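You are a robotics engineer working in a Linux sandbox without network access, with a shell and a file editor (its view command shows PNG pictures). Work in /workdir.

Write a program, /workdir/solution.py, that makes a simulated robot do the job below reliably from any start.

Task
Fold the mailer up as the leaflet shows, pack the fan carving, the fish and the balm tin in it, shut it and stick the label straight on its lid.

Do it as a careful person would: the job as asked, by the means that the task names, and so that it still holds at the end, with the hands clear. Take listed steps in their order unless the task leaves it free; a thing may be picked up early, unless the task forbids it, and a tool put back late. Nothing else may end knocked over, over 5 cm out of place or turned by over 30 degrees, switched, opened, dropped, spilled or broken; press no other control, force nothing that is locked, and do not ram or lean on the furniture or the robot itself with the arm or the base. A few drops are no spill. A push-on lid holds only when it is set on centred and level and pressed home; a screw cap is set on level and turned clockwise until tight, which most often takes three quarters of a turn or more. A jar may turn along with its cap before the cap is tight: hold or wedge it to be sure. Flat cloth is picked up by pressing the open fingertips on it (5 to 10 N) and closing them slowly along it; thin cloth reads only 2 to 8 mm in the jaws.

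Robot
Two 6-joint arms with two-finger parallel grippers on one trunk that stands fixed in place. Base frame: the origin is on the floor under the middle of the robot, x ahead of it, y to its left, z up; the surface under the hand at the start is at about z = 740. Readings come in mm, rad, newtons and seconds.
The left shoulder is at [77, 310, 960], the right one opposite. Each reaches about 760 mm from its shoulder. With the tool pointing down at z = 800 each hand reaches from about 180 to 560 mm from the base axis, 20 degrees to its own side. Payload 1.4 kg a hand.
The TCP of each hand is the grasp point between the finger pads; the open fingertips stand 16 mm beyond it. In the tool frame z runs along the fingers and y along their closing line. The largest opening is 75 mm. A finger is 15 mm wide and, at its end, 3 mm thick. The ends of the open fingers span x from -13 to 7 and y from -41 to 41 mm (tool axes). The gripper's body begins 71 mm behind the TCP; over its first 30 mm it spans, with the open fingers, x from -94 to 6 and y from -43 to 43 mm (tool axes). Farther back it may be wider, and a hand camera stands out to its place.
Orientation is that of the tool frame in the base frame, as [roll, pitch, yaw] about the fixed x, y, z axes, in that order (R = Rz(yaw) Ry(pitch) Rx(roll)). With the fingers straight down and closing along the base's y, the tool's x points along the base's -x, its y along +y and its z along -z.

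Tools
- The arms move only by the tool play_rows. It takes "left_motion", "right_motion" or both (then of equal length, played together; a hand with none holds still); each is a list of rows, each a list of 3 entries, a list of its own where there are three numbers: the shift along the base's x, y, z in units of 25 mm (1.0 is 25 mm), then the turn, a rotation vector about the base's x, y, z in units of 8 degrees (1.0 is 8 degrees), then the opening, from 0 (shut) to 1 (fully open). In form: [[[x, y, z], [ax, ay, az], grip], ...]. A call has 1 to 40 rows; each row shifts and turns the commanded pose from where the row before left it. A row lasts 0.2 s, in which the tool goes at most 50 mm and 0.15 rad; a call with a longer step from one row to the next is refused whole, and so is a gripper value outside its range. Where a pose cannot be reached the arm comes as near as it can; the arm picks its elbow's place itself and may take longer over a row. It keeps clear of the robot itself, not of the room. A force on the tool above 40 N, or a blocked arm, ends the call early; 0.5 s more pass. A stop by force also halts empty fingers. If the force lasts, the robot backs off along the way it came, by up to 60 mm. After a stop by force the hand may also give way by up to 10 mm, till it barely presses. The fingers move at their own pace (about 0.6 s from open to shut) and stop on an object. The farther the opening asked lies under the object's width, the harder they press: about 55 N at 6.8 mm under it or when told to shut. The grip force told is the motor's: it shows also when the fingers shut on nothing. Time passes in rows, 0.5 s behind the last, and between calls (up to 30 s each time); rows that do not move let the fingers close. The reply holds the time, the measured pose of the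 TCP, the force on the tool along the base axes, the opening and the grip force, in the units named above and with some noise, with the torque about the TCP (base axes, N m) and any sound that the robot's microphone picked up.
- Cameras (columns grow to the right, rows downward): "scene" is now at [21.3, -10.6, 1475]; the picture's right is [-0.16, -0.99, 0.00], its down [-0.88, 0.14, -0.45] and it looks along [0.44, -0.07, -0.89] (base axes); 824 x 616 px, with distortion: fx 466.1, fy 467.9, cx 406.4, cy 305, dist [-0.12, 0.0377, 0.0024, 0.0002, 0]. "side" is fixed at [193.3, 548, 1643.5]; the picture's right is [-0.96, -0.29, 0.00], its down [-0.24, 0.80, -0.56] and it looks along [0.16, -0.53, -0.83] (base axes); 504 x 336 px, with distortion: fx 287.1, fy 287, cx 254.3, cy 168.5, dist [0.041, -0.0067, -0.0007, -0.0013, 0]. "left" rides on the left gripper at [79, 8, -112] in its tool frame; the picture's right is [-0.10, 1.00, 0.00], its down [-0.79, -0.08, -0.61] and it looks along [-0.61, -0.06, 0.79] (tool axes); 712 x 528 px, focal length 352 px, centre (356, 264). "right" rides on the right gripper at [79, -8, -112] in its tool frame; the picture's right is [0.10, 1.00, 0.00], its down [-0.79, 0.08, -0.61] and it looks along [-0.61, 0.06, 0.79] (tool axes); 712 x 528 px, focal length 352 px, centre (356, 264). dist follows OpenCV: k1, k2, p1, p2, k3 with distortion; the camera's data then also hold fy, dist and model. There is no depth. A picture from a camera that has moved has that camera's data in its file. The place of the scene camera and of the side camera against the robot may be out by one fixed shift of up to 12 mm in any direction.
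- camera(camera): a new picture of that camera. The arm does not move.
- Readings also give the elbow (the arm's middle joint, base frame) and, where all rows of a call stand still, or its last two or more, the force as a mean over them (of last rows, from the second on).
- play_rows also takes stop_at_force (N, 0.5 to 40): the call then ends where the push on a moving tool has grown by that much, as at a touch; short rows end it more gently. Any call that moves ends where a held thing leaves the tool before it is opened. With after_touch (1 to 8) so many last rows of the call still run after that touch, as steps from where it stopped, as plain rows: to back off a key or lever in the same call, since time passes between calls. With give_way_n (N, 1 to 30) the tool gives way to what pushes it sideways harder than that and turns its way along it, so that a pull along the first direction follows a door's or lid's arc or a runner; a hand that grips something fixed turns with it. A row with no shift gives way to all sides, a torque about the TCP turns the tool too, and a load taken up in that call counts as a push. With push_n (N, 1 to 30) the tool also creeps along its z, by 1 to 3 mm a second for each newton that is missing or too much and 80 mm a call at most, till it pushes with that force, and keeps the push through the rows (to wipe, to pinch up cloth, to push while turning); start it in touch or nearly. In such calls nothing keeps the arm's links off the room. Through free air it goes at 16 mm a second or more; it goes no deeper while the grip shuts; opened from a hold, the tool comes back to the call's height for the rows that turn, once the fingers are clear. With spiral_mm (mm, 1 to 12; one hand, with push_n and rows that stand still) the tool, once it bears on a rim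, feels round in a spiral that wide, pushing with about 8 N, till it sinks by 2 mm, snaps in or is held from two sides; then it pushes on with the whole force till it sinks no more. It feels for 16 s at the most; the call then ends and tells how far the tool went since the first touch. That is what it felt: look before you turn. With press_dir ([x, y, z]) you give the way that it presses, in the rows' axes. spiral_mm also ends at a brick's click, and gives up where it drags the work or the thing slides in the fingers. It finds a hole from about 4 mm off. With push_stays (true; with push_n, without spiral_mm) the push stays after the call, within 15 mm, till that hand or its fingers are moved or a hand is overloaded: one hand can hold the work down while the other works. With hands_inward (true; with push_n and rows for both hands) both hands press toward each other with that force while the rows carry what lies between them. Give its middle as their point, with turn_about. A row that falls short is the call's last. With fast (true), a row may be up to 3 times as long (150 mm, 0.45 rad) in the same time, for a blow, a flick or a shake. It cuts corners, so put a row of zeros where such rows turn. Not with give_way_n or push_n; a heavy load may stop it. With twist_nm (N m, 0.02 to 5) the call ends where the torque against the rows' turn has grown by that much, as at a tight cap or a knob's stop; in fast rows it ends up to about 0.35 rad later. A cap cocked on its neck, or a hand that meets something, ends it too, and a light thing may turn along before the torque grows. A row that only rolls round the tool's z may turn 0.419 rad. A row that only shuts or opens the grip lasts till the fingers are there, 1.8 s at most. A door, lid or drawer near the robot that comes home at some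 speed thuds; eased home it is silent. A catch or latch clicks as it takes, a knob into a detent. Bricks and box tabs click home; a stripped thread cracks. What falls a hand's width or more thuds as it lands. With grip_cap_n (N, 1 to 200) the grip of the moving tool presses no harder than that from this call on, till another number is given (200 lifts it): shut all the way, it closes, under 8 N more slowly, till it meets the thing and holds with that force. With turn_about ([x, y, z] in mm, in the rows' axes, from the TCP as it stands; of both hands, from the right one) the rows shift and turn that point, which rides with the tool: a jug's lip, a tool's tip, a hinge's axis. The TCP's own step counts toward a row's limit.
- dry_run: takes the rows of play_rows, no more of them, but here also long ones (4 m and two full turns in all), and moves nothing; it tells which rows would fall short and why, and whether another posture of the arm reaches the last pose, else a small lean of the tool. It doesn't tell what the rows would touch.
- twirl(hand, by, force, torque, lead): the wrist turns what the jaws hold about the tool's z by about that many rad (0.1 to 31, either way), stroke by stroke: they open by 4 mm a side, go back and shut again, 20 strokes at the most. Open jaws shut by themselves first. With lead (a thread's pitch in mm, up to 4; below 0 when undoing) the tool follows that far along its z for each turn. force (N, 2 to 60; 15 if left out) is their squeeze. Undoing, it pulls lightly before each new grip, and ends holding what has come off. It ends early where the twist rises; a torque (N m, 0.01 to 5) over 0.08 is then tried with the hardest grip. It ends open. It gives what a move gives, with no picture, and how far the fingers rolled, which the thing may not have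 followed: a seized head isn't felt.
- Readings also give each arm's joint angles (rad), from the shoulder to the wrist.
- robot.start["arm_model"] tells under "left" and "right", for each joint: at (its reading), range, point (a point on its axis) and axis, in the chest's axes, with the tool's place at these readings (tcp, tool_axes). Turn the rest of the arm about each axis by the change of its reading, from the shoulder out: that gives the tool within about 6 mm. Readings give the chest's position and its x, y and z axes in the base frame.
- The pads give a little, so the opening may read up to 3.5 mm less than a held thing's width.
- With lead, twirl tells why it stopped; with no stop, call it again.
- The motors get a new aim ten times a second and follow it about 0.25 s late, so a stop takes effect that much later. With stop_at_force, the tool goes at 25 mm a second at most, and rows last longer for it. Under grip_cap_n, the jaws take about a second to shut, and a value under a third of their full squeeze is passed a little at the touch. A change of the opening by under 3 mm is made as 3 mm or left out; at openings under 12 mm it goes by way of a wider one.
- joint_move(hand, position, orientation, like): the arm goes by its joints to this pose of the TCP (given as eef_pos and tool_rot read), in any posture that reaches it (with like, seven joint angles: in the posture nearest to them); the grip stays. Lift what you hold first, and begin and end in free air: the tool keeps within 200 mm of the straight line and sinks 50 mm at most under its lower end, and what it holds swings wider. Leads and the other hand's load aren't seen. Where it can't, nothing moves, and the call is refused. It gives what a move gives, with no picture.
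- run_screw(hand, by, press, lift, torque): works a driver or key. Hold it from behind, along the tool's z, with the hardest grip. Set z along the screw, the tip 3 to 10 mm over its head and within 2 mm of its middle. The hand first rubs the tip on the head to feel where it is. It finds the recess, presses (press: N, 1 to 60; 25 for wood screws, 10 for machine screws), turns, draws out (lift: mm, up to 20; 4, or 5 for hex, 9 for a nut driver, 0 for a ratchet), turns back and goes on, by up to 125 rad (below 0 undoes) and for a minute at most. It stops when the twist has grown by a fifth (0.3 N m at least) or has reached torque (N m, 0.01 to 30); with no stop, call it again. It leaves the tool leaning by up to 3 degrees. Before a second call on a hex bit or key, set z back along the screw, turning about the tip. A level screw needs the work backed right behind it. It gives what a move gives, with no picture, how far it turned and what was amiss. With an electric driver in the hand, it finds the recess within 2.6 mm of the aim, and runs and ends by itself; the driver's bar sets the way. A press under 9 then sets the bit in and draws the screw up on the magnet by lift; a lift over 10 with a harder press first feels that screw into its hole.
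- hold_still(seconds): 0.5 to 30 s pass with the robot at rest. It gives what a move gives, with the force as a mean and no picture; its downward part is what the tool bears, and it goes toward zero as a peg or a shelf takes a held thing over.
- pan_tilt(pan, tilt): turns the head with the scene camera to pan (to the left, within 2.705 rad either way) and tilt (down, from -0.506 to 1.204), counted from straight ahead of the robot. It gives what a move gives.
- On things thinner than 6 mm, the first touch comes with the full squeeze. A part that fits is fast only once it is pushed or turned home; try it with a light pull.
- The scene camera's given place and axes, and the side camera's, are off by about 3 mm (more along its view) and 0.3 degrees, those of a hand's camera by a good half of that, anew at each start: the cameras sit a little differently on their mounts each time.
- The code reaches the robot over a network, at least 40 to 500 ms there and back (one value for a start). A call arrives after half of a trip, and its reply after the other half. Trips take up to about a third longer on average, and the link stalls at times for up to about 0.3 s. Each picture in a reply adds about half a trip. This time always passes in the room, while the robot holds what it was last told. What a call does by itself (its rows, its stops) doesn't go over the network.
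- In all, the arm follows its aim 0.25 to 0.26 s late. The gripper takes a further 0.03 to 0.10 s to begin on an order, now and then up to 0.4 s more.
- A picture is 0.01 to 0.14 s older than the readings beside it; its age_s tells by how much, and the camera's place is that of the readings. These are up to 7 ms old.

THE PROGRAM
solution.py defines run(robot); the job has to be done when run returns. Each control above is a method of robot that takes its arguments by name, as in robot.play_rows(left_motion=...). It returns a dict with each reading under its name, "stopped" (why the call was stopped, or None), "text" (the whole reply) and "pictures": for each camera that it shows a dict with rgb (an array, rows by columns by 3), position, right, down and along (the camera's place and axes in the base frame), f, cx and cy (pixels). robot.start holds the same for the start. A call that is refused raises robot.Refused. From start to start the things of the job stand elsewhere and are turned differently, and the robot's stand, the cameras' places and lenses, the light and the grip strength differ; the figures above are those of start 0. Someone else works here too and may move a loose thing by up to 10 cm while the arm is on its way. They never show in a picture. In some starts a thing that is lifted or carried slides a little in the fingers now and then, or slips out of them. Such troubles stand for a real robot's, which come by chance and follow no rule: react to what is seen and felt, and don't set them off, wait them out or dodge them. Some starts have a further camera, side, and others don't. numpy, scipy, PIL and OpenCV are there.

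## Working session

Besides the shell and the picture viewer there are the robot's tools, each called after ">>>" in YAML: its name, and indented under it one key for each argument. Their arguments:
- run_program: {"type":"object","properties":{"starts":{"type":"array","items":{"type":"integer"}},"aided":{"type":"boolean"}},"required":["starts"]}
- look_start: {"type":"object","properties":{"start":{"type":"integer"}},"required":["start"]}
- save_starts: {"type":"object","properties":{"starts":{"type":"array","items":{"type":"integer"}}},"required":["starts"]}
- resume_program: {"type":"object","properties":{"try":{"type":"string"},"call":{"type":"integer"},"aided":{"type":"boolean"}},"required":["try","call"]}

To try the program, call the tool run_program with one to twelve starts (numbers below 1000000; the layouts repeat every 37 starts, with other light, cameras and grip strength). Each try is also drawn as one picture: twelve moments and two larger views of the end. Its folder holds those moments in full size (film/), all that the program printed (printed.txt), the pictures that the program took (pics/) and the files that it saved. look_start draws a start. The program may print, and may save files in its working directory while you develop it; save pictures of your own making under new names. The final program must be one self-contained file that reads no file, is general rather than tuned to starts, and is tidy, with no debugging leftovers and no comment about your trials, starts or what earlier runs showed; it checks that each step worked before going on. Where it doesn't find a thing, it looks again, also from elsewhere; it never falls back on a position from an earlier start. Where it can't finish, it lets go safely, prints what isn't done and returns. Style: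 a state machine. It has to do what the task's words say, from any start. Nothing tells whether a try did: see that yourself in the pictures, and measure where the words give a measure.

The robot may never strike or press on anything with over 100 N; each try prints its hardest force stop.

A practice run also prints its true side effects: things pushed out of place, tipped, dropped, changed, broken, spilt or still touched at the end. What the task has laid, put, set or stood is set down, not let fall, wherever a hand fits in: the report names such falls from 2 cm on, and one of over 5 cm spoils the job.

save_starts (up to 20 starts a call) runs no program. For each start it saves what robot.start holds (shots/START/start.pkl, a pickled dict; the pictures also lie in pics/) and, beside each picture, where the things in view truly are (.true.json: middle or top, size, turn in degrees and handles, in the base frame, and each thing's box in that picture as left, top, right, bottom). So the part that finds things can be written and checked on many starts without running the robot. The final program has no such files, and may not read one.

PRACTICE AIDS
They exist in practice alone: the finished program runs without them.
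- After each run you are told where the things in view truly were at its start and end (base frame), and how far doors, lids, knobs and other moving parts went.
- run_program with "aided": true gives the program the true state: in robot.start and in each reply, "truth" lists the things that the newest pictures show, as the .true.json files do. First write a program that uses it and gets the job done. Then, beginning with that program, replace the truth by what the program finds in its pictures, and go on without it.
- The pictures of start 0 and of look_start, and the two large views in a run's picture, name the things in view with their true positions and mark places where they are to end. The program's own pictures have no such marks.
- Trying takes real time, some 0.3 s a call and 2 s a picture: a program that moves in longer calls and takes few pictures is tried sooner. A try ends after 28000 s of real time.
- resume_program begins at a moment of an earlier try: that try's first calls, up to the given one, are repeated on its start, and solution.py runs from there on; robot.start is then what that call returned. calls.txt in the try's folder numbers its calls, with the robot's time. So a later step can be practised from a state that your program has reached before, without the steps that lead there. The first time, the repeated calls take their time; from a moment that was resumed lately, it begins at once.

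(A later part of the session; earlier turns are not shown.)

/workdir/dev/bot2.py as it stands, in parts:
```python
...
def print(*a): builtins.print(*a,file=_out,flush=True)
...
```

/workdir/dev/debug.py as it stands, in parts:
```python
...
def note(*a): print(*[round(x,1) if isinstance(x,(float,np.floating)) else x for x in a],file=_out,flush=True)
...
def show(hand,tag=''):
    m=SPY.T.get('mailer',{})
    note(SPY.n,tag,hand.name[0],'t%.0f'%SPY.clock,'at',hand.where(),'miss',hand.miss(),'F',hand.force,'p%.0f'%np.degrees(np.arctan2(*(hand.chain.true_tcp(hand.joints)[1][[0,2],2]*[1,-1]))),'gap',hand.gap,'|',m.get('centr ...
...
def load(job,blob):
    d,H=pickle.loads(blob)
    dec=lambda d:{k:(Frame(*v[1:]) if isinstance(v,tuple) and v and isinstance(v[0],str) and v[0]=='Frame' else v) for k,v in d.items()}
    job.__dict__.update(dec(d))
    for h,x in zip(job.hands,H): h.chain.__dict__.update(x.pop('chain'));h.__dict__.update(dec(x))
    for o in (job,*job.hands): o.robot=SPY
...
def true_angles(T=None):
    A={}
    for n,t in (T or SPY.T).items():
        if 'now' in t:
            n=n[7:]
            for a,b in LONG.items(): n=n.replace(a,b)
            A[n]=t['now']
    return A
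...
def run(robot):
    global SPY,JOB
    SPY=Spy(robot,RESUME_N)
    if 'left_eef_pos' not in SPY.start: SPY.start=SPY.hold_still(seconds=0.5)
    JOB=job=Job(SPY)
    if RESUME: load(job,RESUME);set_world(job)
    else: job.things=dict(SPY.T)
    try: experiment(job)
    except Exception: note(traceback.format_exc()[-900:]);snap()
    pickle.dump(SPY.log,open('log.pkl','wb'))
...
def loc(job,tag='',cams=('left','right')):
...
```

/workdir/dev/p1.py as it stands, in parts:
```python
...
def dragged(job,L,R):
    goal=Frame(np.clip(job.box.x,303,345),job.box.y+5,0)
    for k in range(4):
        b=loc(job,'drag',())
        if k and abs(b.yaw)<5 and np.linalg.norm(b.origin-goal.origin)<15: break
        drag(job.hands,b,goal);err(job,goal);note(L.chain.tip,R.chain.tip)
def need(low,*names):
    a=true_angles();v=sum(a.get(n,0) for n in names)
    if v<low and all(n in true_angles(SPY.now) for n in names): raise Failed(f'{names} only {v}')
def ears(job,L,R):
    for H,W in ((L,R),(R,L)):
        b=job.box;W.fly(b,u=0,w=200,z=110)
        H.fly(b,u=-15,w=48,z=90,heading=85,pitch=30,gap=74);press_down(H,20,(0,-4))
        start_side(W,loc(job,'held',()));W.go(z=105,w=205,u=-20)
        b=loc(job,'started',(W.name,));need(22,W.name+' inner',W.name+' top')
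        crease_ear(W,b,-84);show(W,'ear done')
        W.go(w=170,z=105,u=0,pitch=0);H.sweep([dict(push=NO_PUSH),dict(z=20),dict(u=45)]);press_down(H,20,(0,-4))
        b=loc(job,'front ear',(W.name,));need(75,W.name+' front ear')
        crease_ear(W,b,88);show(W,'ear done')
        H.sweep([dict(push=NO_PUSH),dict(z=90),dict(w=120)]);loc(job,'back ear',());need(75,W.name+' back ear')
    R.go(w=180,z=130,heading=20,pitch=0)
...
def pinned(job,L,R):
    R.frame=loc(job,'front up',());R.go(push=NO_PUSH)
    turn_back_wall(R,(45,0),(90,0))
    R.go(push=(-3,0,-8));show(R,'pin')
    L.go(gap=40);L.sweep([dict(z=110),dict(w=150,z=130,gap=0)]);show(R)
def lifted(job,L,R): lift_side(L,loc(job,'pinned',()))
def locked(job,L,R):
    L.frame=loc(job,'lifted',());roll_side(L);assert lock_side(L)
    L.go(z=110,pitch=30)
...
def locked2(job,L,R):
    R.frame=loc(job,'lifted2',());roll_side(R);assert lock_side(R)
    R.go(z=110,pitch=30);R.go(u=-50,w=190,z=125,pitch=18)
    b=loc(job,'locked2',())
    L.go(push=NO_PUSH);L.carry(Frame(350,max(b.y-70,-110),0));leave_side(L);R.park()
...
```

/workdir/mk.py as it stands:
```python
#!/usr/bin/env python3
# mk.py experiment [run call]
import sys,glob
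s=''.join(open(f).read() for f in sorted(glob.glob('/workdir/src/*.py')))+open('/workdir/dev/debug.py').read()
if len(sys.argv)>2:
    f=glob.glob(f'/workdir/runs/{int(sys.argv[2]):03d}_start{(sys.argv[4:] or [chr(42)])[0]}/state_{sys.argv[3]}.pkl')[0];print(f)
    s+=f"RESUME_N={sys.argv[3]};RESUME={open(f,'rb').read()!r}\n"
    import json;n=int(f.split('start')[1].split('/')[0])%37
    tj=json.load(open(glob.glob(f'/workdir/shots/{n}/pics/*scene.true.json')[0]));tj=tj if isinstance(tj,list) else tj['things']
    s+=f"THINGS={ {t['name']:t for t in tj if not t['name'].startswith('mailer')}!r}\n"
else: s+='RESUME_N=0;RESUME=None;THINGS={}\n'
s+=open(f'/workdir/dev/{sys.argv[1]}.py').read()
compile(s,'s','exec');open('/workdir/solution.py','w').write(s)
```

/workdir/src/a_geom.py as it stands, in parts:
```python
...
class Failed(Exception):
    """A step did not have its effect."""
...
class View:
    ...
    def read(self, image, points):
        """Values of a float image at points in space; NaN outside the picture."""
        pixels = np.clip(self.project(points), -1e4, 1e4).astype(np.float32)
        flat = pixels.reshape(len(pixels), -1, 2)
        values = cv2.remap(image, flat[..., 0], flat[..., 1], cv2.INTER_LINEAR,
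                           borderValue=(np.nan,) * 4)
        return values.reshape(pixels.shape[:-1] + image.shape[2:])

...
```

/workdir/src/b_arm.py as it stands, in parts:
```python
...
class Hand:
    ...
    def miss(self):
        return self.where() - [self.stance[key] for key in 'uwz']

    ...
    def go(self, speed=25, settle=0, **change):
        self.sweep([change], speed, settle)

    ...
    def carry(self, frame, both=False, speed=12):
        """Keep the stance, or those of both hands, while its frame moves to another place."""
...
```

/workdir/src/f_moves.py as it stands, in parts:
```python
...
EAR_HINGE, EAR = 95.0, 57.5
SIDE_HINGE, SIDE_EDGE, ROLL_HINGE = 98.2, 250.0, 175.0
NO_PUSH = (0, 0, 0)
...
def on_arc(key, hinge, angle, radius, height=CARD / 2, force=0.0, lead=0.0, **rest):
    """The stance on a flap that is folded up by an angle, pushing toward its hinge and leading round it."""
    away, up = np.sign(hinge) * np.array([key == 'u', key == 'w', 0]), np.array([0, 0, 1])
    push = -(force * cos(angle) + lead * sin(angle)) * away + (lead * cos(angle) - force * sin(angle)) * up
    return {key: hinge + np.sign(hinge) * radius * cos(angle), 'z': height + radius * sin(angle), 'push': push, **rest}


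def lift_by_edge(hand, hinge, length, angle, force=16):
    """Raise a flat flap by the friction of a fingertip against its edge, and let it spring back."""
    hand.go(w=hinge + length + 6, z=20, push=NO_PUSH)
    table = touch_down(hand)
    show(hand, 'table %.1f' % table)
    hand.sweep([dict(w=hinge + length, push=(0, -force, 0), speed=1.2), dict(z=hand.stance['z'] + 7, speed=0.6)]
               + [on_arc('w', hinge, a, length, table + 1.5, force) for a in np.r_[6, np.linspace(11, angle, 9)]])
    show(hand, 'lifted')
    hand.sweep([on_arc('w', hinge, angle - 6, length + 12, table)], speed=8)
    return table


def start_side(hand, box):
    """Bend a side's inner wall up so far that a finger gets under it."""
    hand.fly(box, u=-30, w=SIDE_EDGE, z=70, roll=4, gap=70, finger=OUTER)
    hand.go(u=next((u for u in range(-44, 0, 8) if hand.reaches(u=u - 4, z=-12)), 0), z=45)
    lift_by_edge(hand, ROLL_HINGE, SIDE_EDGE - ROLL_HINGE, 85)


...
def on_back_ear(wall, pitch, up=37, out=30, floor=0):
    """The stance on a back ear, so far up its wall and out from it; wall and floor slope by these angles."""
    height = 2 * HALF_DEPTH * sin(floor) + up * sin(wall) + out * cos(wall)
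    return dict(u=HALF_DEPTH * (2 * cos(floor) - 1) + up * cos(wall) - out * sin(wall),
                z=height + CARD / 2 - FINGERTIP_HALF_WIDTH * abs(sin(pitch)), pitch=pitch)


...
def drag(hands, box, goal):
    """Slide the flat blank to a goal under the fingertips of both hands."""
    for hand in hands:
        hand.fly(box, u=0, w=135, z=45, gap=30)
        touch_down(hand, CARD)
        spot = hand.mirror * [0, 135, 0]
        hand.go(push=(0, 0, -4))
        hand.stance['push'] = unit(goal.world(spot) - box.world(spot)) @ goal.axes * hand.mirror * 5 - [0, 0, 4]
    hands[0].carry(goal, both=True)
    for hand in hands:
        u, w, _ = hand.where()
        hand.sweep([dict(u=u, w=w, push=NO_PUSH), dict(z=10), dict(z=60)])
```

```bash
cd /workdir && python3 -c "
import json
T=json.load(open('shots/0/truth.json'))
for n,t in T.items():
    if isinstance(t,dict) and 'now' in t: print(n,{k:v for k,v in t.items() if k not in ('box','name')})
"; for s in 19 20 17; do echo == $s; grep -v "^ *NEAR" runs/075_start$s/out.txt | cut -c1-220 | sed -n '/saved.*relay/,$p' | head -42; done
```

```text
mailer right back ear {'centre': [392.0, -245.0, 741.0], 'handles': [[388.0, -267.0, 741.0]], 'moves': 'turns', 'axis': [-1.0, -0.01, 0.0], 'pivot': [394.0, -217.0, 741.0], 'now': 0.0, 'shut_open': [90.0, 0.0]}
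mailer right outer wall {'centre': [295.0, -258.0, 741.0], 'moves': 'turns', 'axis': [-1.0, -0.01, 0.0], 'pivot': [295.0, -221.0, 741.0], 'now': 0.0, 'shut_open': [90.0, 0.0]}
mailer back wall {'centre': [392.0, -122.0, 741.0], 'moves': 'turns', 'axis': [0.01, -1.0, 0.0], 'pivot': [355.0, -122.0, 741.0], 'now': -0.0, 'shut_open': [90.0, 0.0]}
mailer right wall top {'centre': [296.0, -298.0, 741.0], 'moves': 'turns', 'axis': [-1.0, -0.01, 0.0], 'pivot': [295.0, -294.0, 741.0], 'now': 0.0, 'shut_open': [90.0, 0.0]}
mailer right inner wall {'centre': [296.0, -337.0, 741.0], 'handles': [[296.0, -365.0, 741.0]], 'moves': 'turns', 'axis': [-1.0, -0.01, 0.0], 'pivot': [296.0, -301.0, 741.0], 'now': 0.0, 'shut_open': [90.0, 0.0]}
mailer right front ear {'centre': [198.0, -246.0, 741.0], 'handles': [[202.0, -268.0, 741.0]], 'moves': 'turns', 'axis': [-1.0, -0.01, 0.0], 'pivot': [196.0, -219.0, 741.0], 'now': -0.0, 'shut_open': [90.0, 0.0]}
mailer right lid wing {'centre': [490.0, -236.0, 741.0], 'handles': [[502.0, -264.0, 741.0]], 'moves': 'turns', 'axis': [-1.0, -0.01, 0.0], 'pivot': [488.0, -208.0, 741.0], 'now': 0.0, 'shut_open': [90.0, 0.0]}
mailer front wall {'centre': [196.0, -124.0, 741.0], 'moves': 'turns', 'axis': [-0.01, 1.0, 0.0], 'pivot': [232.0, -123.0, 741.0], 'now': 0.0, 'shut_open': [90.0, 0.0]}
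mailer lid {'centre': [488.0, -121.0, 741.0], 'moves': 'turns', 'axis': [0.01, -1.0, 0.0], 'pivot': [428.0, -122.0, 741.0], 'now': -0.0, 'shut_open': [90.0, 0.0]}
== 19
== saved 385 relay t405
386 LOC carried 365 45 -0 moved [21.7  7.3] B=40 Li=25 Lt=6 Rbe=90 Rfe=93 Ri=29 Rt=5
392 wall turned r t416 at [-43.5  96.2 146.2] miss [ 0.6  1.2 -1.6] F [ 3.9  2.9 -1.6] p49 gap 2.0 | [336.0, 44.0, 797.0] -90.0 63 B=25 F=63 Lfe=91 Lo=2 Lt=6 Rbe=91 Rt=5
394 wall turned r t420 at [ 34.9  96.  107.6] miss [-4.3  1.   0. ] F [-6.1 -4.2 -0.8] p19 gap 2.0 | [363.0, 44.0, 772.0] -90.0 29 B=28 F=29 Lfe=91 Lo=2 Lt=6 Rbe=90 Rt=5
398 wall turned r t425 at [63.8 96.5 50.5] miss [-2.7  1.5  2.6] F [-7.1 -4.   1.8] p6 gap 2.0 | [374.0, 43.0, 742.0] -90.0 0 B=44 F=29 Lfe=91 Rbe=90 Rfe=93 Ri=29 Rt=5
401 LOC tilted 369 45 -0 moved [ 4.2 -0.1] B=45 F=29 Lfe=91 Rbe=90 Rfe=93 Ri=29 Rt=5
404 front90 l t434 at [-67.   62.2  59.1] miss [-5.5  2.2  2. ] F [-7.3  1.9  0.4] p-1 gap 20.3 | [377.0, 45.0, 742.0] -92.0 0 B=45 F=82 Lfe=91 Rbe=89 Rfe=93 Rt=5
408 front pinched l t437 at [-61.5  60.   40.8] miss [-2.  -0.   0.8] F [-1.8  1.5  2.1] p1 gap 2.2 | [375.0, 44.0, 742.0] -91.0 0 B=44 F=89 Lbe=90 Lfe=91 Rbe=90 Rfe=93 Rt=5
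== saved 408 pinched t437
409 LOC front up 370 46 -1 moved [0.2 0.7] B=44 F=89 Lbe=90 Lfe=91 Rbe=90 Rfe=93 Rt=5
413 wall turned r t442 at [33.5 95.8 35.7] miss [2.  0.8 3.2] F [-3.  -0.2  7. ] p53 gap 2.0 | [378.0, 45.0, 741.0] -90.0 0 B=91 F=89 Lbe=90 Lfe=91 Rbe=91 Rfe=92 Rt=5
415 pin r t443 at [32.5 95.7 34.3] miss [1.  0.7 1.8] F [-2.3 -1.1 11.2] p53 gap 2.0 | [378.0, 45.0, 741.0] -90.0 0 B=92 F=88 Lbe=90 Lfe=91 Rbe=92 Rfe=92 Rt=5
419  r t447 at [32.8 95.8 34.2] miss [1.3 0.8 1.7] F [-1.2 -0.9  9. ] p53 gap 2.0 | [385.0, 48.0, 741.0] -94.0 0 B=92 F=50 Lfe=91 Rbe=88 Rfe=90 Ri=29 Rt=5
== saved 419 pinned t447
420 LOC pinned 380 50 -4 moved [10.4  4.2] B=92 F=50 Lfe=91 Rbe=88 Rfe=90 Ri=29 Rt=5
424 pinched l t456 at [-15.4 206.2  47.8] miss [-0.4 -0.9  0.6] F [-3.   0.   0.4] p12 gap 2.0 | [385.0, 48.0, 742.0] -94.0 0 B=92 Li=38 Lo=4 Lt=12 Rbe=88 Rfe=90 Ri=29 Rt=5
426 lifted l t460 at [-17.9 106.5 130.7] miss [-2.9  4.   0.2] F [-0.3  4.8 -3.2] p28 gap 2.2 | [381.0, 50.0, 743.0] -91.0 1 B=92 Lfe=91 Li=19 Lw=-2 Lt=6 Rbe=90 Rfe=90 Ro=1 Rt=5
430 let go l t464 at [-14.5 202.2 148.9] miss [ 0.5  2.2 -1.1] F [-1.3 -0.4  0.3] p29 gap 0.0 | [381.0, 50.0, 742.0] -91.0 0 B=92 Li=26 Lw=-2 Lt=8 Rbe=90 Rfe=90 Ri=29 Ro=1 Rt=5
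== saved 430 lifted t464
431 LOC lifted 376 52 -1 moved [-4.4  1.8] B=92 Li=26 Lw=-2 Lt=8 Rbe=90 Rfe=90 Ri=29 Ro=1 Rt=5
435 over l t473 at [ 8.9 41.5 95.7] miss [ 3.9 -5.3  5. ] F [ 3.4 -3.7  0.6] p43 gap 74.5 | [381.0, 50.0, 741.0] -91.0 0 Lbe=90 Lfe=91 Li=64 Lw=-3 Lo=87 Lt=18 Rbe=90 Rfe=90 Ro=1 Rt=5
437 straddled l t476 at [55.9 61.4 76.4] miss [50.9 -5.9 45.8] F [-1.6  6.  20.6] p56 gap 35.6 | [389.0, 48.0, 741.0] -95.0 0 Lbe=111 Li=76 Lw=-3 Lo=91 Lt=10 L=-3 Rbe=87 Rfe=90 Rt=5
441 squeezed l t480 at [60.  78.2 77.2] miss [ 55.  -16.8  52.2] F [ 0.4 -0.2 19.8] p57 gap 0.0 | [389.0, 48.0, 741.0] -95.0 0 Lbe=110 Li=69 Lw=-3 Lo=91 Lt=17 L=-3 Rbe=87 Rfe=90 Rt=5
445 pressed l t484 at [61.6 69.6 70.2] miss [ 56.6 -25.4  52.2] F [-2.7  0.4 32.1] p58 gap 0.0 | [389.0, 48.0, 741.0] -95.0 0 Lbe=110 Li=75 Lw=-2 Lo=91 Lt=14 L=-5 Rbe=87 Rfe=90 Rt=5
447 opened l t486 at [61.9 67.8 71.7] miss [ 56.9 -27.2  53.7] F [-2.2  1.2 33.1] p59 gap 23.6 | [389.0, 48.0, 741.0] -95.0 0 Lbe=107 Li=76 Lw=-1 Lo=91 Lt=14 L=-8 Rbe=87 Rfe=90 Rt=5
Traceback (most recent call last):
  File "solution.py", line 1096, in run
    try: experiment(job)
         ~~~~~~~~~~^^^^^
  File "solution.py", line 1218, in experiment
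    def experiment(job): pipeline(job,[surveyed,dragged,ears,relay,pinched,pinned,lifted,locked,swapped,lifted2,locked2,packed,placed,tucked,wings,shut,peeled,stuck])
                         ~~~~~~~~^^^^^^^^^^^^^^^^^^^^^^^^^^^^^^^^^^^^^^^^^^^^^^^^^^^^^^^^^^^^^^^^^^^^^^^^^^^^^^^^^^^^^^^^^^^^^^^^^^^^^^^^^^^^^^^^^^^^^^^^^^^^^^^^^^^^^
  File "solution.py", line 1109, in pipeline
    f(job,*job.hands);job.done=f.__name__;save(job,job.done)
    ~^^^^^^^^^^^^^^^^
  File "solution.py", line 1170, in locked
    L.frame=loc(job,'lifted',());roll_side(L);assert lock_side(L)
                                                     ~~~~~~~~~^^^
AssertionError

450 pic scene Lbe=101 Li=73 Lw=-3 Lo=91 Lt=16 L=-2 Rbe=87 Rfe=90 Rt=5
== 20
== 17
```

```bash
cd /workdir && grep -ohE " (F|B|L|Lo|Ro|T)=[0-9]{3}" runs/*/out.txt runs/*/printed.txt | sort | uniq -c | sort -k2 | awk '{printf "%s:%s ",$2,$1}'; echo; ls pics | head -30; for d in runs/0[5-7]*; do grep -H -A1 " pin r" $d/out.txt | cut -c1-200; done
```

```text
F=135:1 T=104:2 T=105:1 T=106:1 T=112:1 T=113:2 T=114:9 T=131:1 
runs/050_start28/out.txt:267 pin r t298 at [32.3 96.1 34.2] miss [0.8 1.1 1.7] F [ 0.1 -4.3 16. ] p53 gap 2.2 | [358.0, -106.0, 742.0] -90.0 0 Rbe=91 Lfe=85 Rfe=88 F=89 Rt=1 B=88 Lbe=86
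runs/050_start28/out.txt-271  r t301 at [32.1 95.7 34.5] miss [0.6 0.7 2. ] F [ 0.6 -2.2 12.4] p53 gap 2.2 | [357.0, -105.0, 742.0] -90.0 0 Rbe=91 Rfe=88 Rt=1 B=88 Ri=34 F=89 Lfe=85
runs/050_start5/out.txt:249 pin r t354 at [33.1 95.6 36.6] miss [1.6 0.6 4.2] F [-1.6 -1.7 18.7] p53 gap 2.2 | [364.0, -1.0, 742.0] -90.0 1 Rbe=91 Lfe=88 Rfe=89 F=90 Lbe=88 B=87
runs/050_start5/out.txt-253  r t359 at [33.6 94.9 36.6] miss [ 2.1 -0.1  4.1] F [ 0.7 -1.9 15. ] p54 gap 2.0 | [364.0, 0.0, 742.0] -90.0 0 Rbe=91 Rfe=90 B=87 F=90 Lfe=88
runs/071_start20/out.txt:266 pin r t362 at [36.1 93.6 36. ] miss [ 4.6 -1.4  3.6] F [-1.1 -0.6 17.4] p54 gap 2.2 | [379.0, -159.0, 742.0] -90.0 1 B=85 F=89 Lbe=90 Lfe=89 Rbe=90 Rfe=88
runs/071_start20/out.txt-270  r t367 at [36.4 93.5 36. ] miss [ 4.9 -1.5  3.5] F [-0.2 -1.1 14. ] p54 gap 1.9 | [379.0, -159.0, 742.0] -90.0 0 B=85 F=89 Lfe=89 Rbe=90 Rfe=88
runs/071_start22/out.txt:266 pin r t285 at [32.9 92.7 34.8] miss [ 1.4 -2.3  2.3] F [-0.2 -1.1 16.9] p52 gap 2.2 | [373.0, 43.0, 742.0] -90.0 0 B=91 F=88 Lbe=84 Lfe=86 Rbe=91 Rfe=87 Ri=2 Rt=3
runs/071_start22/out.txt-270  r t288 at [32.9 92.7 34.8] miss [ 1.4 -2.3  2.3] F [-2.  -2.  16.5] p52 gap 2.2 | [373.0, 43.0, 741.0] -90.0 0 B=91 F=88 Lfe=86 Rbe=91 Rfe=87 Ri=2 Rt=3
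runs/071_start23/out.txt:268 pin r t284 at [22.4 99.3 22.7] miss [-9.1  4.3 -9.8] F [0.5 0.1 1.2] p50 gap 0.0 | [330.0, -18.0, 745.0] -92.0 3 B=13 Lfe=88
runs/071_start23/out.txt-272  r t287 at [21.5 98.9 22. ] miss [-10.    3.9 -10.5] F [-0.6 -1.   1.8] p50 gap 0.0 | [330.0, -18.0, 745.0] -92.0 3 B=13 Lfe=88
runs/071_start26/out.txt:285 pin r t305 at [37.2 94.8 36.7] miss [ 5.7 -0.2  4.2] F [ 4.  -3.2 12. ] p54 gap 2.2 | [371.0, -102.0, 742.0] -89.0 0 B=89 F=89 Lbe=87 Lfe=87 Rbe=92 Rfe=88 Rt=4
runs/071_start26/out.txt-289  r t308 at [37.2 94.8 36.8] miss [ 5.7 -0.2  4.3] F [-0.4 -2.2 13.2] p54 gap 2.2 | [371.0, -102.0, 742.0] -89.0 0 B=89 F=89 Lfe=87 Rbe=92 Rfe=88 Ri=28 Rt=4
runs/075_start19/out.txt:415 pin r t443 at [32.5 95.7 34.3] miss [1.  0.7 1.8] F [-2.3 -1.1 11.2] p53 gap 2.0 | [378.0, 45.0, 741.0] -90.0 0 B=92 F=88 Lbe=90 Lfe=91 Rbe=92 Rfe=92 Rt=5
runs/075_start19/out.txt-419  r t447 at [32.8 95.8 34.2] miss [1.3 0.8 1.7] F [-1.2 -0.9  9. ] p53 gap 2.0 | [385.0, 48.0, 741.0] -94.0 0 B=92 F=50 Lfe=91 Rbe=88 Rfe=90 Ri=29 Rt=5
```

```bash
cd /workdir && f=$(grep -l " F=135" runs/*/out.txt runs/*/printed.txt); echo $f; grep -B8 -A8 " F=135" $f | cut -c1-220; ls old pics start0 | head -40
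```

```text
runs/034_start28/out.txt
    ~~~~~~~~~^^^^^^^^^^^^^^^^^^^^^^^^^^^^^^^^^^^^^^^^
  File "solution.py", line 792, in play
    _play(h,steps,other,**o)
    ~~~~~^^^^^^^^^^^^^^^^^^^
  File "solution.py", line 268, in play
    raise Failed(reply['stopped'])
<run_path>.Failed: stopped in row 12 (right hand): the force on the tool passed its limit at 48 N (the readings are from after the stop); the commanded pose is now the measured one

206 pic scene B=37 F=135 Rfe=-4 Lbe=83 Rbe=85 Lfe=-4 Rt=4 Lt=6
old:
t1.py
t2.py
t3.py
t4.py
t5.py
t6.py
t7.py
t8.py
t9.py

pics:

start0:
pics
```

```bash
cd /workdir && python3 - <<'E'
import re
s=open('src/f_moves.py').read()
s=s.replace('''+ [on_arc('w', hinge, a, length, table + 1.5, force) for a in np.r_[6, np.linspace(11, angle, 9)]])''',
'''+ [on_arc('w', hinge, a, length, table + 1.5, np.interp(a, (6, 30), (force, 16)))
                  for a in np.r_[6, np.linspace(11, angle, 9)]])''')
s=s.replace('''def start_side(hand, box):''','''def start_side(hand, box, force):''')
s=s.replace('''    lift_by_edge(hand, ROLL_HINGE, SIDE_EDGE - ROLL_HINGE, 85)''','''    lift_by_edge(hand, ROLL_HINGE, SIDE_EDGE - ROLL_HINGE + TAB * (hand.stance['u'] < -10), 85, force)''')
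s=s.replace("SIDE_HINGE, SIDE_EDGE, ROLL_HINGE = 98.2, 250.0, 175.0","SIDE_HINGE, SIDE_EDGE, ROLL_HINGE, TAB = 98.2, 250.0, 175.0, 3.0")
s=s.replace('''    hands[0].carry(goal, both=True)
''','''    hands[0].carry(goal, both=True)
    for _ in range(3):
        show(hands[0], 'drag')
        show(hands[1], 'drag')
        for hand in hands:
            hand.stance['push'] = hand.stance['push'] - np.clip(hand.miss() * [0.6, 0.6, 0], -4, 4)
        hands[0].carry(goal, both=True)
''')
open('src/f_moves.py','w').write(s)
s=open('dev/p1.py').read()
s=s.replace('''        start_side(W,loc(job,'held',()));W.go(z=105,w=205,u=-20)
        b=loc(job,'started',(W.name,));need(22,W.name+' inner',W.name+' top')
''','''        b=loc(job,'held',())
        for f in 9,6,12:
            start_side(W,b,f);W.go(z=105,w=205,u=-20)
            b=loc(job,'started %d'%f,(W.name,))
            try: need(22,W.name+' inner',W.name+' top');break
            except Failed: pass
        else: raise Failed('side')
''')
s=s.replace('''    R.go(push=(-3,0,-8));show(R,'pin')
    L.go(gap=40);L.sweep''','''    R.go(push=(-3,0,-12));show(R,'pin');pitch=51
    for k in range(3):
        loc(job,'pin',());B=true_angles()['back']
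        if 85.5<B<89.5: break
        pitch+=np.clip(B-87.5,-3,3);R.go(**on_back_ear(90,pitch));show(R,'pin')
    L.go(gap=30,settle=2);loc(job,'pin test',());need(80,'front')
    L.go(gap=40);L.sweep''')
s=s.replace("if k and abs(b.yaw)<5 and np.linalg.norm(b.origin-goal.origin)<15: break","if abs(b.yaw)<5 and np.linalg.norm(b.origin-goal.origin)<15: break")
s=s.replace("def locked(job,L,R):\n    L.frame=loc(job,'lifted',());","def locked(job,L,R):\n    L.frame=loc(job,'lifted',());need(22,'left outer');")
s=s.replace("R.frame=loc(job,'lifted2',());","R.frame=loc(job,'lifted2',());need(22,'right outer');")
open('dev/p1.py','w').write(s)
s=open('dev/debug.py').read()
s=s.replace("note(traceback.format_exc()[-900:])","note('\\n'.join(l[:150] for l in traceback.format_exc().split('\\n') if '^^' not in l)[-700:])")
open('dev/debug.py','w').write(s)
E
./mk.py p1
```

```text
(no output)
```

>>> run_program:
  starts: [23,20,22,12,19,17]
  aided: true

```text
start 23: the program ran to its end; ended at 140 s after 154 calls; force stops 0; side effects: parcel is still touched; picture: runs/076_start23/film.png
truly, at the start (base frame, mm): mailer middle [305.0, -23.0, 741.0], turned -93.0 degrees; fan carving middle [521.0, 282.0, 757.0], turned -100.0 degrees; mailer inside top [309.0, -23.0, 743.0], turned -93.0 degrees; fish middle [442.0, 296.0, 757.0], turned -100.0 degrees; balm tin middle [363.0, 309.0, 757.0], turned -100.0 degrees; label middle [410.0, -311.0, 815.0], turned -89.0 degrees; mailer left inner wall middle [317.0, 191.0, 741.0], turned to 0.0 degrees (shut 90.0, open 0.0); mailer front wall middle [207.0, -18.0, 741.0], turned to 0.0 degrees (shut 90.0, open 0.0); mailer left wall top middle [314.0, 152.0, 741.0], turned to 0.0 degrees (shut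 90.0, open 0.0); mailer left outer wall middle [312.0, 112.0, 741.0], turned to 0.0 degrees (shut 90.0, open 0.0); mailer right front ear middle [202.0, -140.0, 741.0], turned to -0.0 degrees (shut 90.0, open 0.0); mailer right outer wall middle [298.0, -158.0, 741.0], turned to 0.0 degrees (shut 90.0, open 0.0); order board middle [442.0, 295.0, 744.0], turned -100.0 degrees; mailer back wall middle [403.0, -28.0, 741.0], turned to -0.0 degrees (shut 90.0, open 0.0); mailer left front ear middle [215.0, 105.0, 741.0], turned to -0.0 degrees (shut 90.0, open 0.0); mailer left back ear middle [408.0, 94.0, 741.0], turned to 0.0 degrees (shut 90.0, open 0.0)
truly, at the end (base frame, mm): mailer middle [306.0, -24.0, 741.0], turned -93.0 degrees; fan carving middle [521.0, 282.0, 757.0], turned -100.0 degrees; mailer inside top [310.0, -24.0, 743.0], turned -93.0 degrees; fish middle [442.0, 296.0, 757.0], turned -100.0 degrees; balm tin middle [363.0, 309.0, 757.0], turned -100.0 degrees; label middle [410.0, -311.0, 815.0], turned -89.0 degrees; mailer left outer wall middle [313.0, 111.0, 741.0], turned to 0.0 degrees (shut 90.0, open 0.0); mailer front wall middle [208.0, -19.0, 741.0], turned to 0.0 degrees (shut 90.0, open 0.0); mailer left front ear middle [216.0, 104.0, 742.0], turned to 0.0 degrees (shut 90.0, open 0.0); mailer left wall top middle [315.0, 151.0, 742.0], turned to -0.0 degrees (shut 90.0, open 0.0); mailer right wall top middle [296.0, -199.0, 742.0], turned to -0.5 degrees (shut 90.0, open 0.0); mailer back wall middle [404.0, -29.0, 741.0], turned to 0.0 degrees (shut 90.0, open 0.0); mailer left back ear middle [409.0, 93.0, 742.0], turned to 0.0 degrees (shut 90.0, open 0.0); mailer right outer wall middle [298.0, -159.0, 742.0], turned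 to 0.5 degrees (shut 90.0, open 0.0); mailer right inner wall middle [294.0, -238.0, 742.0], turned to -0.3 degrees (shut 90.0, open 0.0); mailer right front ear middle [202.0, -141.0, 742.0], turned to 0.0 degrees (shut 90.0, open 0.0)
truly, parts that move: mailer left inner wall turns from 90 (shut) to 0 (open) degrees: 0 at the start, 0 to 0 on the way, -0 at the end; mailer front wall turns from 90 (shut) to 0 (open) degrees: 0 at the start, 0 to 0 on the way, 0 at the end; mailer left wall top turns from 90 (shut) to 0 (open) degrees: 0 at the start, 0 to 0 on the way, -0 at the end; mailer left outer wall turns from 90 (shut) to 0 (open) degrees: 0 at the start, 0 to 0 on the way, 0 at the end; mailer right front ear turns from 90 (shut) to 0 (open) degrees: -0 at the start, -0 to -0 on the way, 0 at the end; mailer right outer wall turns from 90 (shut) to 0 (open) degrees: 0 at the start, 0 to 0.5 on the way, 0.5 at the end; mailer back wall turns from 90 (shut) to 0 (open) degrees: -0 at the start, -0 to -0 on the way, 0 at the end; mailer left front ear turns from 90 (shut) to 0 (open) degrees: -0 at the start, -0 to -0 on the way, 0 at the end

start 20: the program ran to its end; ended at 573 s after 453 calls; force stops 0; side effects: parcel right inner is still touched; parcel left side is still touched; parcel left inner is still touched; picture: runs/076_start20/film.png
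truly, at the start (base frame, mm): mailer middle [320.0, -172.0, 741.0], turned -90.0 degrees; fan carving middle [550.0, 165.0, 757.0], turned -90.0 degrees; mailer inside top [324.0, -172.0, 743.0], turned -90.0 degrees; fish middle [470.0, 166.0, 757.0], turned -90.0 degrees; balm tin middle [390.0, 165.0, 757.0], turned -90.0 degrees; label middle [463.0, -490.0, 815.0], turned -98.0 degrees; mailer right outer wall middle [321.0, -307.0, 741.0], turned to 0.0 degrees (shut 90.0, open 0.0); yellow duster middle [308.0, 316.0, 758.0], its own corners [[218.0, 354.0, 741.0], [199.0, 309.0, 741.0], [398.0, 315.0, 741.0], [348.0, 385.0, 743.0]], 31% lying open; mailer right back ear middle [417.0, -294.0, 741.0], turned to 0.0 degrees (shut 90.0, open 0.0); mailer right wall top middle [321.0, -347.0, 741.0], turned to 0.0 degrees (shut 90.0, open 0.0); mailer back wall middle [418.0, -171.0, 741.0], turned to -0.0 degrees (shut 90.0, open 0.0); mailer right inner wall middle [321.0, -386.0, 741.0], turned to 0.0 degrees (shut 90.0, open 0.0); mailer right front ear middle [224.0, -295.0, 741.0], turned to -0.0 degrees (shut 90.0, open 0.0); mailer front wall middle [222.0, -172.0, 741.0], turned to 0.0 degrees (shut 90.0, open 0.0); mailer right lid wing middle [515.0, -285.0, 741.0], turned to 0.0 degrees (shut 90.0, open 0.0); mailer lid middle [515.0, -171.0, 741.0], turned to -0.0 degrees (shut 90.0, open 0.0)
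truly, at the end (base frame, mm): mailer middle [356.0, -93.0, 742.0], turned -90.0 degrees; fan carving middle [550.0, 165.0, 757.0], turned -90.0 degrees; mailer inside top [360.0, -93.0, 743.0], turned -90.0 degrees; fish middle [470.0, 166.0, 757.0], turned -90.0 degrees; balm tin middle [390.0, 165.0, 757.0], turned -90.0 degrees; label middle [463.0, -490.0, 815.0], turned -98.0 degrees; mailer right inner wall middle [356.0, -173.0, 786.0], turned to 106.3 degrees (shut 90.0, open 0.0); mailer left front ear middle [323.0, 2.0, 777.0], turned to 89.6 degrees (shut 90.0, open 0.0); mailer right outer wall middle [355.0, -192.0, 778.0], turned to 88.7 degrees (shut 90.0, open 0.0); mailer right wall top middle [355.0, -190.0, 817.0], turned to 51.4 degrees (shut 90.0, open 0.0); mailer right front ear middle [321.0, -188.0, 777.0], turned to 89.5 degrees (shut 90.0, open 0.0); mailer left wall top middle [357.0, 2.0, 815.0], turned to 80.7 degrees (shut 90.0, open 0.0); mailer left inner wall middle [357.0, -1.0, 780.0], turned to 99.6 degrees (shut 90.0, open 0.0); mailer left outer wall middle [357.0, 6.0, 778.0], turned to 89.8 degrees (shut 90.0, open 0.0); mailer right back ear middle [389.0, -188.0, 777.0], turned to 89.5 degrees (shut 90.0, open 0.0); mailer left back ear middle [391.0, 2.0, 777.0], turned to 89.6 degrees (shut 90.0, open 0.0)
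truly, parts that move: mailer right outer wall turns from 90 (shut) to 0 (open) degrees: 0 at the start, 0 to 90.4 on the way, 88.7 at the end; mailer right back ear turns from 90 (shut) to 0 (open) degrees: 0 at the start, 0 to 170.2 on the way, 89.5 at the end; mailer right wall top turns from 90 (shut) to 0 (open) degrees: 0 at the start, 0 to 71.1 on the way, 51.4 at the end; mailer back wall turns from 90 (shut) to 0 (open) degrees: -0 at the start, -0 to 92.2 on the way, 90.3 at the end; mailer right inner wall turns from 90 (shut) to 0 (open) degrees: 0 at the start, 0 to 139.3 on the way, 106.3 at the end; mailer right front ear turns from 90 (shut) to 0 (open) degrees: -0 at the start, -0 to 171.8 on the way, 89.5 at the end; mailer front wall turns from 90 (shut) to 0 (open) degrees: 0 at the start, 0 to 89.5 on the way, 89.4 at the end; mailer right lid wing turns from 90 (shut) to 0 (open) degrees: 0 at the start, 0 to 0 on the way, 0 at the end

start 22: the program ran to its end; ended at 377 s after 387 calls; force stops 0; side effects: parcel right back ear is still touched; parcel right front ear is still touched; picture: runs/076_start22/film.png
truly, at the start (base frame, mm): mailer middle [362.0, 27.0, 741.0], turned -96.0 degrees; fan carving middle [614.0, 365.0, 757.0], turned -91.0 degrees; mailer inside top [366.0, 27.0, 743.0], turned -96.0 degrees; fish middle [534.0, 368.0, 757.0], turned -91.0 degrees; balm tin middle [454.0, 369.0, 757.0], turned -91.0 degrees; label middle [513.0, -291.0, 815.0], turned -97.0 degrees; mailer right front ear middle [254.0, -85.0, 741.0], turned to -0.0 degrees (shut 90.0, open 0.0); mailer front wall middle [265.0, 37.0, 741.0], turned to 0.0 degrees (shut 90.0, open 0.0); mailer right outer wall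 middle [349.0, -107.0, 741.0], turned to 0.0 degrees (shut 90.0, open 0.0); mailer right wall top middle [345.0, -147.0, 741.0], turned to 0.0 degrees (shut 90.0, open 0.0); mailer right inner wall middle [341.0, -186.0, 741.0], turned to 0.0 degrees (shut 90.0, open 0.0); mailer right back ear middle [446.0, -104.0, 741.0], turned to 0.0 degrees (shut 90.0, open 0.0); mailer back wall middle [460.0, 17.0, 741.0], turned to -0.0 degrees (shut 90.0, open 0.0); yellow duster middle [358.0, 516.0, 758.0], its own corners [[267.0, 554.0, 741.0], [249.0, 509.0, 741.0], [448.0, 515.0, 741.0], [398.0, 585.0, 743.0]], 31% lying open; mailer left front ear middle [278.0, 159.0, 741.0], turned to -0.0 degrees (shut 90.0, open 0.0); mailer left outer wall middle [376.0, 162.0, 741.0], turned to 0.0 degrees (shut 90.0, open 0.0)
truly, at the end (base frame, mm): mailer middle [368.0, 44.0, 742.0], turned -88.0 degrees; fan carving middle [614.0, 365.0, 757.0], turned -91.0 degrees; mailer inside top [372.0, 44.0, 743.0], turned -88.0 degrees; fish middle [534.0, 368.0, 757.0], turned -91.0 degrees; balm tin middle [454.0, 369.0, 757.0], turned -91.0 degrees; label middle [513.0, -291.0, 815.0], turned -97.0 degrees; mailer right back ear middle [404.0, -48.0, 776.0], turned to 92.5 degrees (shut 90.0, open 0.0); mailer left front ear middle [330.0, 141.0, 777.0], turned to 83.6 degrees (shut 90.0, open 0.0); mailer left back ear middle [397.0, 142.0, 776.0], turned to 87.2 degrees (shut 90.0, open 0.0); mailer right front ear middle [337.0, -51.0, 777.0], turned to 92.1 degrees (shut 90.0, open 0.0); mailer left outer wall middle [363.0, 178.0, 752.0], turned to 16.7 degrees (shut 90.0, open 0.0); mailer right outer wall middle [373.0, -91.0, 742.0], turned to 0.7 degrees (shut 90.0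, open 0.0); mailer right wall top middle [375.0, -130.0, 743.0], turned to 5.0 degrees (shut 90.0, open 0.0); mailer right lid wing middle [431.0, -68.0, 875.0], turned to 0.0 degrees (shut 90.0, open 0.0); mailer left inner wall middle [360.0, 242.0, 792.0], turned to 25.3 degrees (shut 90.0, open 0.0); mailer left lid wing middle [422.0, 161.0, 875.0], turned to -0.3 degrees (shut 90.0, open 0.0)
truly, parts that move: mailer right front ear turns from 90 (shut) to 0 (open) degrees: -0 at the start, -0 to 170.7 on the way, 92.1 at the end; mailer front wall turns from 90 (shut) to 0 (open) degrees: 0 at the start, 0 to 89.5 on the way, 89.4 at the end; mailer right outer wall turns from 90 (shut) to 0 (open) degrees: 0 at the start, 0 to 9.8 on the way, 0.7 at the end; mailer right wall top turns from 90 (shut) to 0 (open) degrees: 0 at the start, 0 to 20.2 on the way, 5 at the end; mailer right inner wall turns from 90 (shut) to 0 (open) degrees: 0 at the start, 0 to 58.8 on the way, 25.8 at the end; mailer right back ear turns from 90 (shut) to 0 (open) degrees: 0 at the start, 0 to 170.1 on the way, 92.5 at the end; mailer back wall turns from 90 (shut) to 0 (open) degrees: -0 at the start, -0 to 92.2 on the way, 91.3 at the end; mailer left front ear turns from 90 (shut) to 0 (open) degrees: -0 at the start, -0 to 167.7 on the way, 83.6 at the end

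start 12: the program ran to its end; ended at 419 s after 379 calls; force stops 0; side effects: parcel right front ear is still touched; parcel right back ear is still touched; picture: runs/076_start12/film.png
truly, at the start (base frame, mm): mailer middle [424.0, -69.0, 741.0], turned -104.0 degrees; fan carving middle [600.0, 265.0, 757.0], turned -90.0 degrees; mailer inside top [428.0, -70.0, 743.0], turned -104.0 degrees; fish middle [520.0, 266.0, 757.0], turned -90.0 degrees; balm tin middle [440.0, 265.0, 757.0], turned -90.0 degrees; label middle [512.0, -383.0, 815.0], turned -96.0 degrees; yellow duster middle [358.0, 416.0, 758.0], its own corners [[268.0, 454.0, 741.0], [249.0, 409.0, 741.0], [448.0, 415.0, 741.0], [398.0, 485.0, 743.0]], 31% lying open; mailer right inner wall middle [374.0, -277.0, 741.0], turned to 0.0 degrees (shut 90.0, open 0.0); mailer right wall top middle [383.0, -239.0, 741.0], turned to 0.0 degrees (shut 90.0, open 0.0); label feeder middle [550.0, -387.0, 777.0], turned -96.0 degrees; mailer right outer wall middle [392.0, -200.0, 741.0], turned to 0.0 degrees (shut 90.0, open 0.0); mailer right front ear middle [301.0, -166.0, 741.0], turned to -0.0 degrees (shut 90.0, open 0.0); blue duster middle [583.0, 424.0, 755.0], its own corners [[560.0, 417.0, 746.0], [515.0, 392.0, 741.0], [694.0, 396.0, 741.0], [690.0, 520.0, 741.0]], 35% lying open; mailer right back ear middle [489.0, -211.0, 741.0], turned to 0.0 degrees (shut 90.0, open 0.0); order board middle [520.0, 265.0, 744.0], turned -90.0 degrees
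truly, at the end (base frame, mm): mailer middle [365.0, -46.0, 742.0], turned -87.0 degrees; fan carving middle [600.0, 265.0, 757.0], turned -90.0 degrees; mailer inside top [369.0, -46.0, 743.0], turned -87.0 degrees; fish middle [520.0, 266.0, 757.0], turned -90.0 degrees; balm tin middle [440.0, 265.0, 757.0], turned -90.0 degrees; label middle [512.0, -383.0, 815.0], turned -96.0 degrees; mailer right back ear middle [405.0, -138.0, 778.0], turned to 92.8 degrees (shut 90.0, open 0.0); mailer left front ear middle [326.0, 51.0, 777.0], turned to 81.5 degrees (shut 90.0, open 0.0); mailer left back ear middle [395.0, 52.0, 778.0], turned to 87.0 degrees (shut 90.0, open 0.0); mailer left outer wall middle [359.0, 85.0, 757.0], turned to 24.9 degrees (shut 90.0, open 0.0); mailer right front ear middle [335.0, -140.0, 777.0], turned to 95.2 degrees (shut 90.0, open 0.0); mailer right outer wall middle [372.0, -181.0, 742.0], turned to 0.6 degrees (shut 90.0, open 0.0); mailer left wall top middle [357.0, 121.0, 774.0], turned to 7.8 degrees (shut 90.0, open 0.0); mailer right wall top middle [374.0, -221.0, 742.0], turned to 2.0 degrees (shut 90.0, open 0.0); mailer left inner wall middle [356.0, 144.0, 806.0], turned to 23.3 degrees (shut 90.0, open 0.0); mailer right lid wing middle [437.0, -157.0, 874.0], turned to 0.0 degrees (shut 90.0, open 0.0)
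truly, parts that move: mailer right inner wall turns from 90 (shut) to 0 (open) degrees: 0 at the start, 0 to 65.9 on the way, 30 at the end; mailer right wall top turns from 90 (shut) to 0 (open) degrees: 0 at the start, 0 to 15.8 on the way, 2 at the end; mailer right outer wall turns from 90 (shut) to 0 (open) degrees: 0 at the start, 0 to 11.4 on the way, 0.6 at the end; mailer right front ear turns from 90 (shut) to 0 (open) degrees: -0 at the start, -0 to 170.6 on the way, 95.2 at the end; mailer right back ear turns from 90 (shut) to 0 (open) degrees: 0 at the start, 0 to 169.5 on the way, 92.8 at the end; mailer left inner wall turns from 90 (shut) to 0 (open) degrees: 0 at the start, -0.1 to 54.3 on the way, 23.3 at the end; mailer front wall turns from 90 (shut) to 0 (open) degrees: 0 at the start, 0 to 89.1 on the way, 89 at the end; mailer left front ear turns from 90 (shut) to 0 (open) degrees: -0 at the start, -0 to 169.9 on the way, 81.5 at the end

start 19: the program ran to its end; ended at 261 s after 280 calls; force stops 0; side effects: parcel is still touched; picture: runs/076_start19/film.png
truly, at the start (base frame, mm): mailer middle [247.0, 30.0, 741.0], turned -69.0 degrees; fan carving middle [523.0, 326.0, 757.0], turned -103.0 degrees; mailer inside top [251.0, 31.0, 743.0], turned -69.0 degrees; fish middle [446.0, 345.0, 757.0], turned -103.0 degrees; balm tin middle [367.0, 363.0, 757.0], turned -103.0 degrees; label middle [411.0, -269.0, 815.0], turned -77.0 degrees; mailer left lid wing middle [388.0, 206.0, 741.0], turned to 0.0 degrees (shut 90.0, open 0.0); mailer back wall middle [339.0, 65.0, 741.0], turned to -0.0 degrees (shut 90.0, open 0.0); mailer left back ear middle [294.0, 179.0, 741.0], turned to 0.0 degrees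 (shut 90.0, open 0.0); mailer right outer wall middle [295.0, -96.0, 741.0], turned to 0.0 degrees (shut 90.0, open 0.0); mailer front wall middle [155.0, -5.0, 741.0], turned to 0.0 degrees (shut 90.0, open 0.0); mailer right back ear middle [381.0, -50.0, 741.0], turned to 0.0 degrees (shut 90.0, open 0.0); order board middle [445.0, 344.0, 744.0], turned -103.0 degrees; mailer right front ear middle [200.0, -119.0, 741.0], turned to -0.0 degrees (shut 90.0, open 0.0); mailer right wall top middle [309.0, -134.0, 741.0], turned to 0.0 degrees (shut 90.0, open 0.0); mailer left outer wall middle [199.0, 156.0, 741.0], turned to 0.0 degrees (shut 90.0, open 0.0)
truly, at the end (base frame, mm): mailer middle [301.0, 34.0, 741.0], turned -86.0 degrees; fan carving middle [523.0, 326.0, 757.0], turned -103.0 degrees; mailer inside top [305.0, 35.0, 743.0], turned -86.0 degrees; fish middle [446.0, 345.0, 757.0], turned -103.0 degrees; balm tin middle [367.0, 363.0, 757.0], turned -103.0 degrees; label middle [411.0, -269.0, 815.0], turned -77.0 degrees; mailer left outer wall middle [292.0, 169.0, 741.0], turned to 0.0 degrees (shut 90.0, open 0.0); mailer front wall middle [204.0, 27.0, 742.0], turned to 0.0 degrees (shut 90.0, open 0.0); mailer left front ear middle [196.0, 150.0, 742.0], turned to 0.0 degrees (shut 90.0, open 0.0); mailer left wall top middle [289.0, 209.0, 742.0], turned to 0.2 degrees (shut 90.0, open 0.0); mailer right wall top middle [313.0, -140.0, 742.0], turned to -0.3 degrees (shut 90.0, open 0.0); mailer back wall middle [399.0, 41.0, 741.0], turned to 0.0 degrees (shut 90.0, open 0.0); mailer right outer wall middle [311.0, -100.0, 742.0], turned to 0.5 degrees (shut 90.0, open 0.0); mailer left back ear middle [389.0, 163.0, 742.0], turned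 to 0.0 degrees (shut 90.0, open 0.0); mailer right inner wall middle [316.0, -179.0, 742.0], turned to -0.1 degrees (shut 90.0, open 0.0); mailer right front ear middle [213.0, -95.0, 742.0], turned to 0.0 degrees (shut 90.0, open 0.0)
truly, parts that move: mailer left lid wing turns from 90 (shut) to 0 (open) degrees: 0 at the start, 0 to 0 on the way, 0 at the end; mailer back wall turns from 90 (shut) to 0 (open) degrees: -0 at the start, -0 to -0 on the way, 0 at the end; mailer left back ear turns from 90 (shut) to 0 (open) degrees: 0 at the start, 0 to 0 on the way, 0 at the end; mailer right outer wall turns from 90 (shut) to 0 (open) degrees: 0 at the start, 0 to 0.5 on the way, 0.5 at the end; mailer front wall turns from 90 (shut) to 0 (open) degrees: 0 at the start, 0 to 0 on the way, 0 at the end; mailer right back ear turns from 90 (shut) to 0 (open) degrees: 0 at the start, 0 to 0 on the way, 0 at the end; mailer right front ear turns from 90 (shut) to 0 (open) degrees: -0 at the start, -0 to -0 on the way, 0 at the end; mailer right wall top turns from 90 (shut) to 0 (open) degrees: 0 at the start, -0.6 to 0.2 on the way, -0.3 at the end

start 17: the program ran to its end; ended at 433 s after 422 calls; force stops 0; side effects: parcel right back ear is still touched; parcel left inner is still touched; parcel right front ear is still touched; picture: runs/076_start17/film.png
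truly, at the start (base frame, mm): mailer middle [350.0, -71.0, 741.0], turned -56.0 degrees; fan carving middle [609.0, 252.0, 757.0], turned -95.0 degrees; mailer inside top [354.0, -69.0, 743.0], turned -56.0 degrees; fish middle [529.0, 260.0, 757.0], turned -95.0 degrees; balm tin middle [449.0, 265.0, 757.0], turned -95.0 degrees; label middle [509.0, -395.0, 815.0], turned -85.0 degrees; mailer front wall middle [270.0, -127.0, 741.0], turned to 0.0 degrees (shut 90.0, open 0.0); mailer right front ear middle [340.0, -227.0, 741.0], turned to -0.0 degrees (shut 90.0, open 0.0); mailer right outer wall middle [427.0, -183.0, 741.0], turned to 0.0 degrees (shut 90.0, open 0.0); mailer left front ear middle [201.0, -25.0, 741.0], turned to -0.0 degrees (shut 90.0, open 0.0); yellow duster middle [358.0, 416.0, 758.0], its own corners [[268.0, 454.0, 741.0], [249.0, 409.0, 741.0], [448.0, 415.0, 741.0], [398.0, 485.0, 743.0]], 31% lying open; mailer right wall top middle [449.0, -216.0, 741.0], turned to 0.0 degrees (shut 90.0, open 0.0); mailer back wall middle [431.0, -16.0, 741.0], turned to -0.0 degrees (shut 90.0, open 0.0); mailer left outer wall middle [274.0, 40.0, 741.0], turned to 0.0 degrees (shut 90.0, open 0.0); mailer right back ear middle [499.0, -118.0, 741.0], turned to 0.0 degrees (shut 90.0, open 0.0); mailer right inner wall middle [471.0, -248.0, 741.0], turned to 0.0 degrees (shut 90.0, open 0.0)
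truly, at the end (base frame, mm): mailer middle [360.0, -54.0, 743.0], turned -87.0 degrees; fan carving middle [609.0, 252.0, 757.0], turned -95.0 degrees; mailer inside top [364.0, -54.0, 744.0], turned -87.0 degrees; fish middle [529.0, 260.0, 757.0], turned -95.0 degrees; balm tin middle [449.0, 265.0, 757.0], turned -95.0 degrees; label middle [509.0, -395.0, 815.0], turned -85.0 degrees; mailer left inner wall middle [355.0, 26.0, 787.0], turned to 108.6 degrees (shut 90.0, open 0.0); mailer right back ear middle [397.0, -147.0, 778.0], turned to 92.3 degrees (shut 90.0, open 0.0); mailer left outer wall middle [354.0, 44.0, 780.0], turned to 88.9 degrees (shut 90.0, open 0.0); mailer left wall top middle [354.0, 42.0, 818.0], turned to 49.9 degrees (shut 90.0, open 0.0); mailer left front ear middle [321.0, 39.0, 778.0], turned to 89.5 degrees (shut 90.0, open 0.0); mailer left back ear middle [388.0, 42.0, 778.0], turned to 89.5 degrees (shut 90.0, open 0.0); mailer right front ear middle [330.0, -150.0, 777.0], turned to 91.8 degrees (shut 90.0, open 0.0); mailer right outer wall middle [366.0, -189.0, 743.0], turned to 0.9 degrees (shut 90.0, open 0.0); mailer right wall top middle [368.0, -229.0, 744.0], turned to 1.4 degrees (shut 90.0, open 0.0); mailer right lid wing middle [422.0, -166.0, 876.0], turned to 0.0 degrees (shut 90.0, open 0.0)
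truly, parts that move: mailer front wall turns from 90 (shut) to 0 (open) degrees: 0 at the start, 0 to 89.6 on the way, 89.6 at the end; mailer right front ear turns from 90 (shut) to 0 (open) degrees: -0 at the start, -0 to 170.6 on the way, 91.8 at the end; mailer right outer wall turns from 90 (shut) to 0 (open) degrees: 0 at the start, -0.1 to 2.4 on the way, 0.9 at the end; mailer left front ear turns from 90 (shut) to 0 (open) degrees: -0 at the start, -0 to 167.7 on the way, 89.5 at the end; mailer right wall top turns from 90 (shut) to 0 (open) degrees: 0 at the start, 0 to 14.9 on the way, 1.4 at the end; mailer back wall turns from 90 (shut) to 0 (open) degrees: -0 at the start, -0 to 92.2 on the way, 91.1 at the end; mailer left outer wall turns from 90 (shut) to 0 (open) degrees: 0 at the start, 0 to 90.4 on the way, 88.9 at the end; mailer right back ear turns from 90 (shut) to 0 (open) degrees: 0 at the start, 0 to 171 on the way, 92.3 at the end
```

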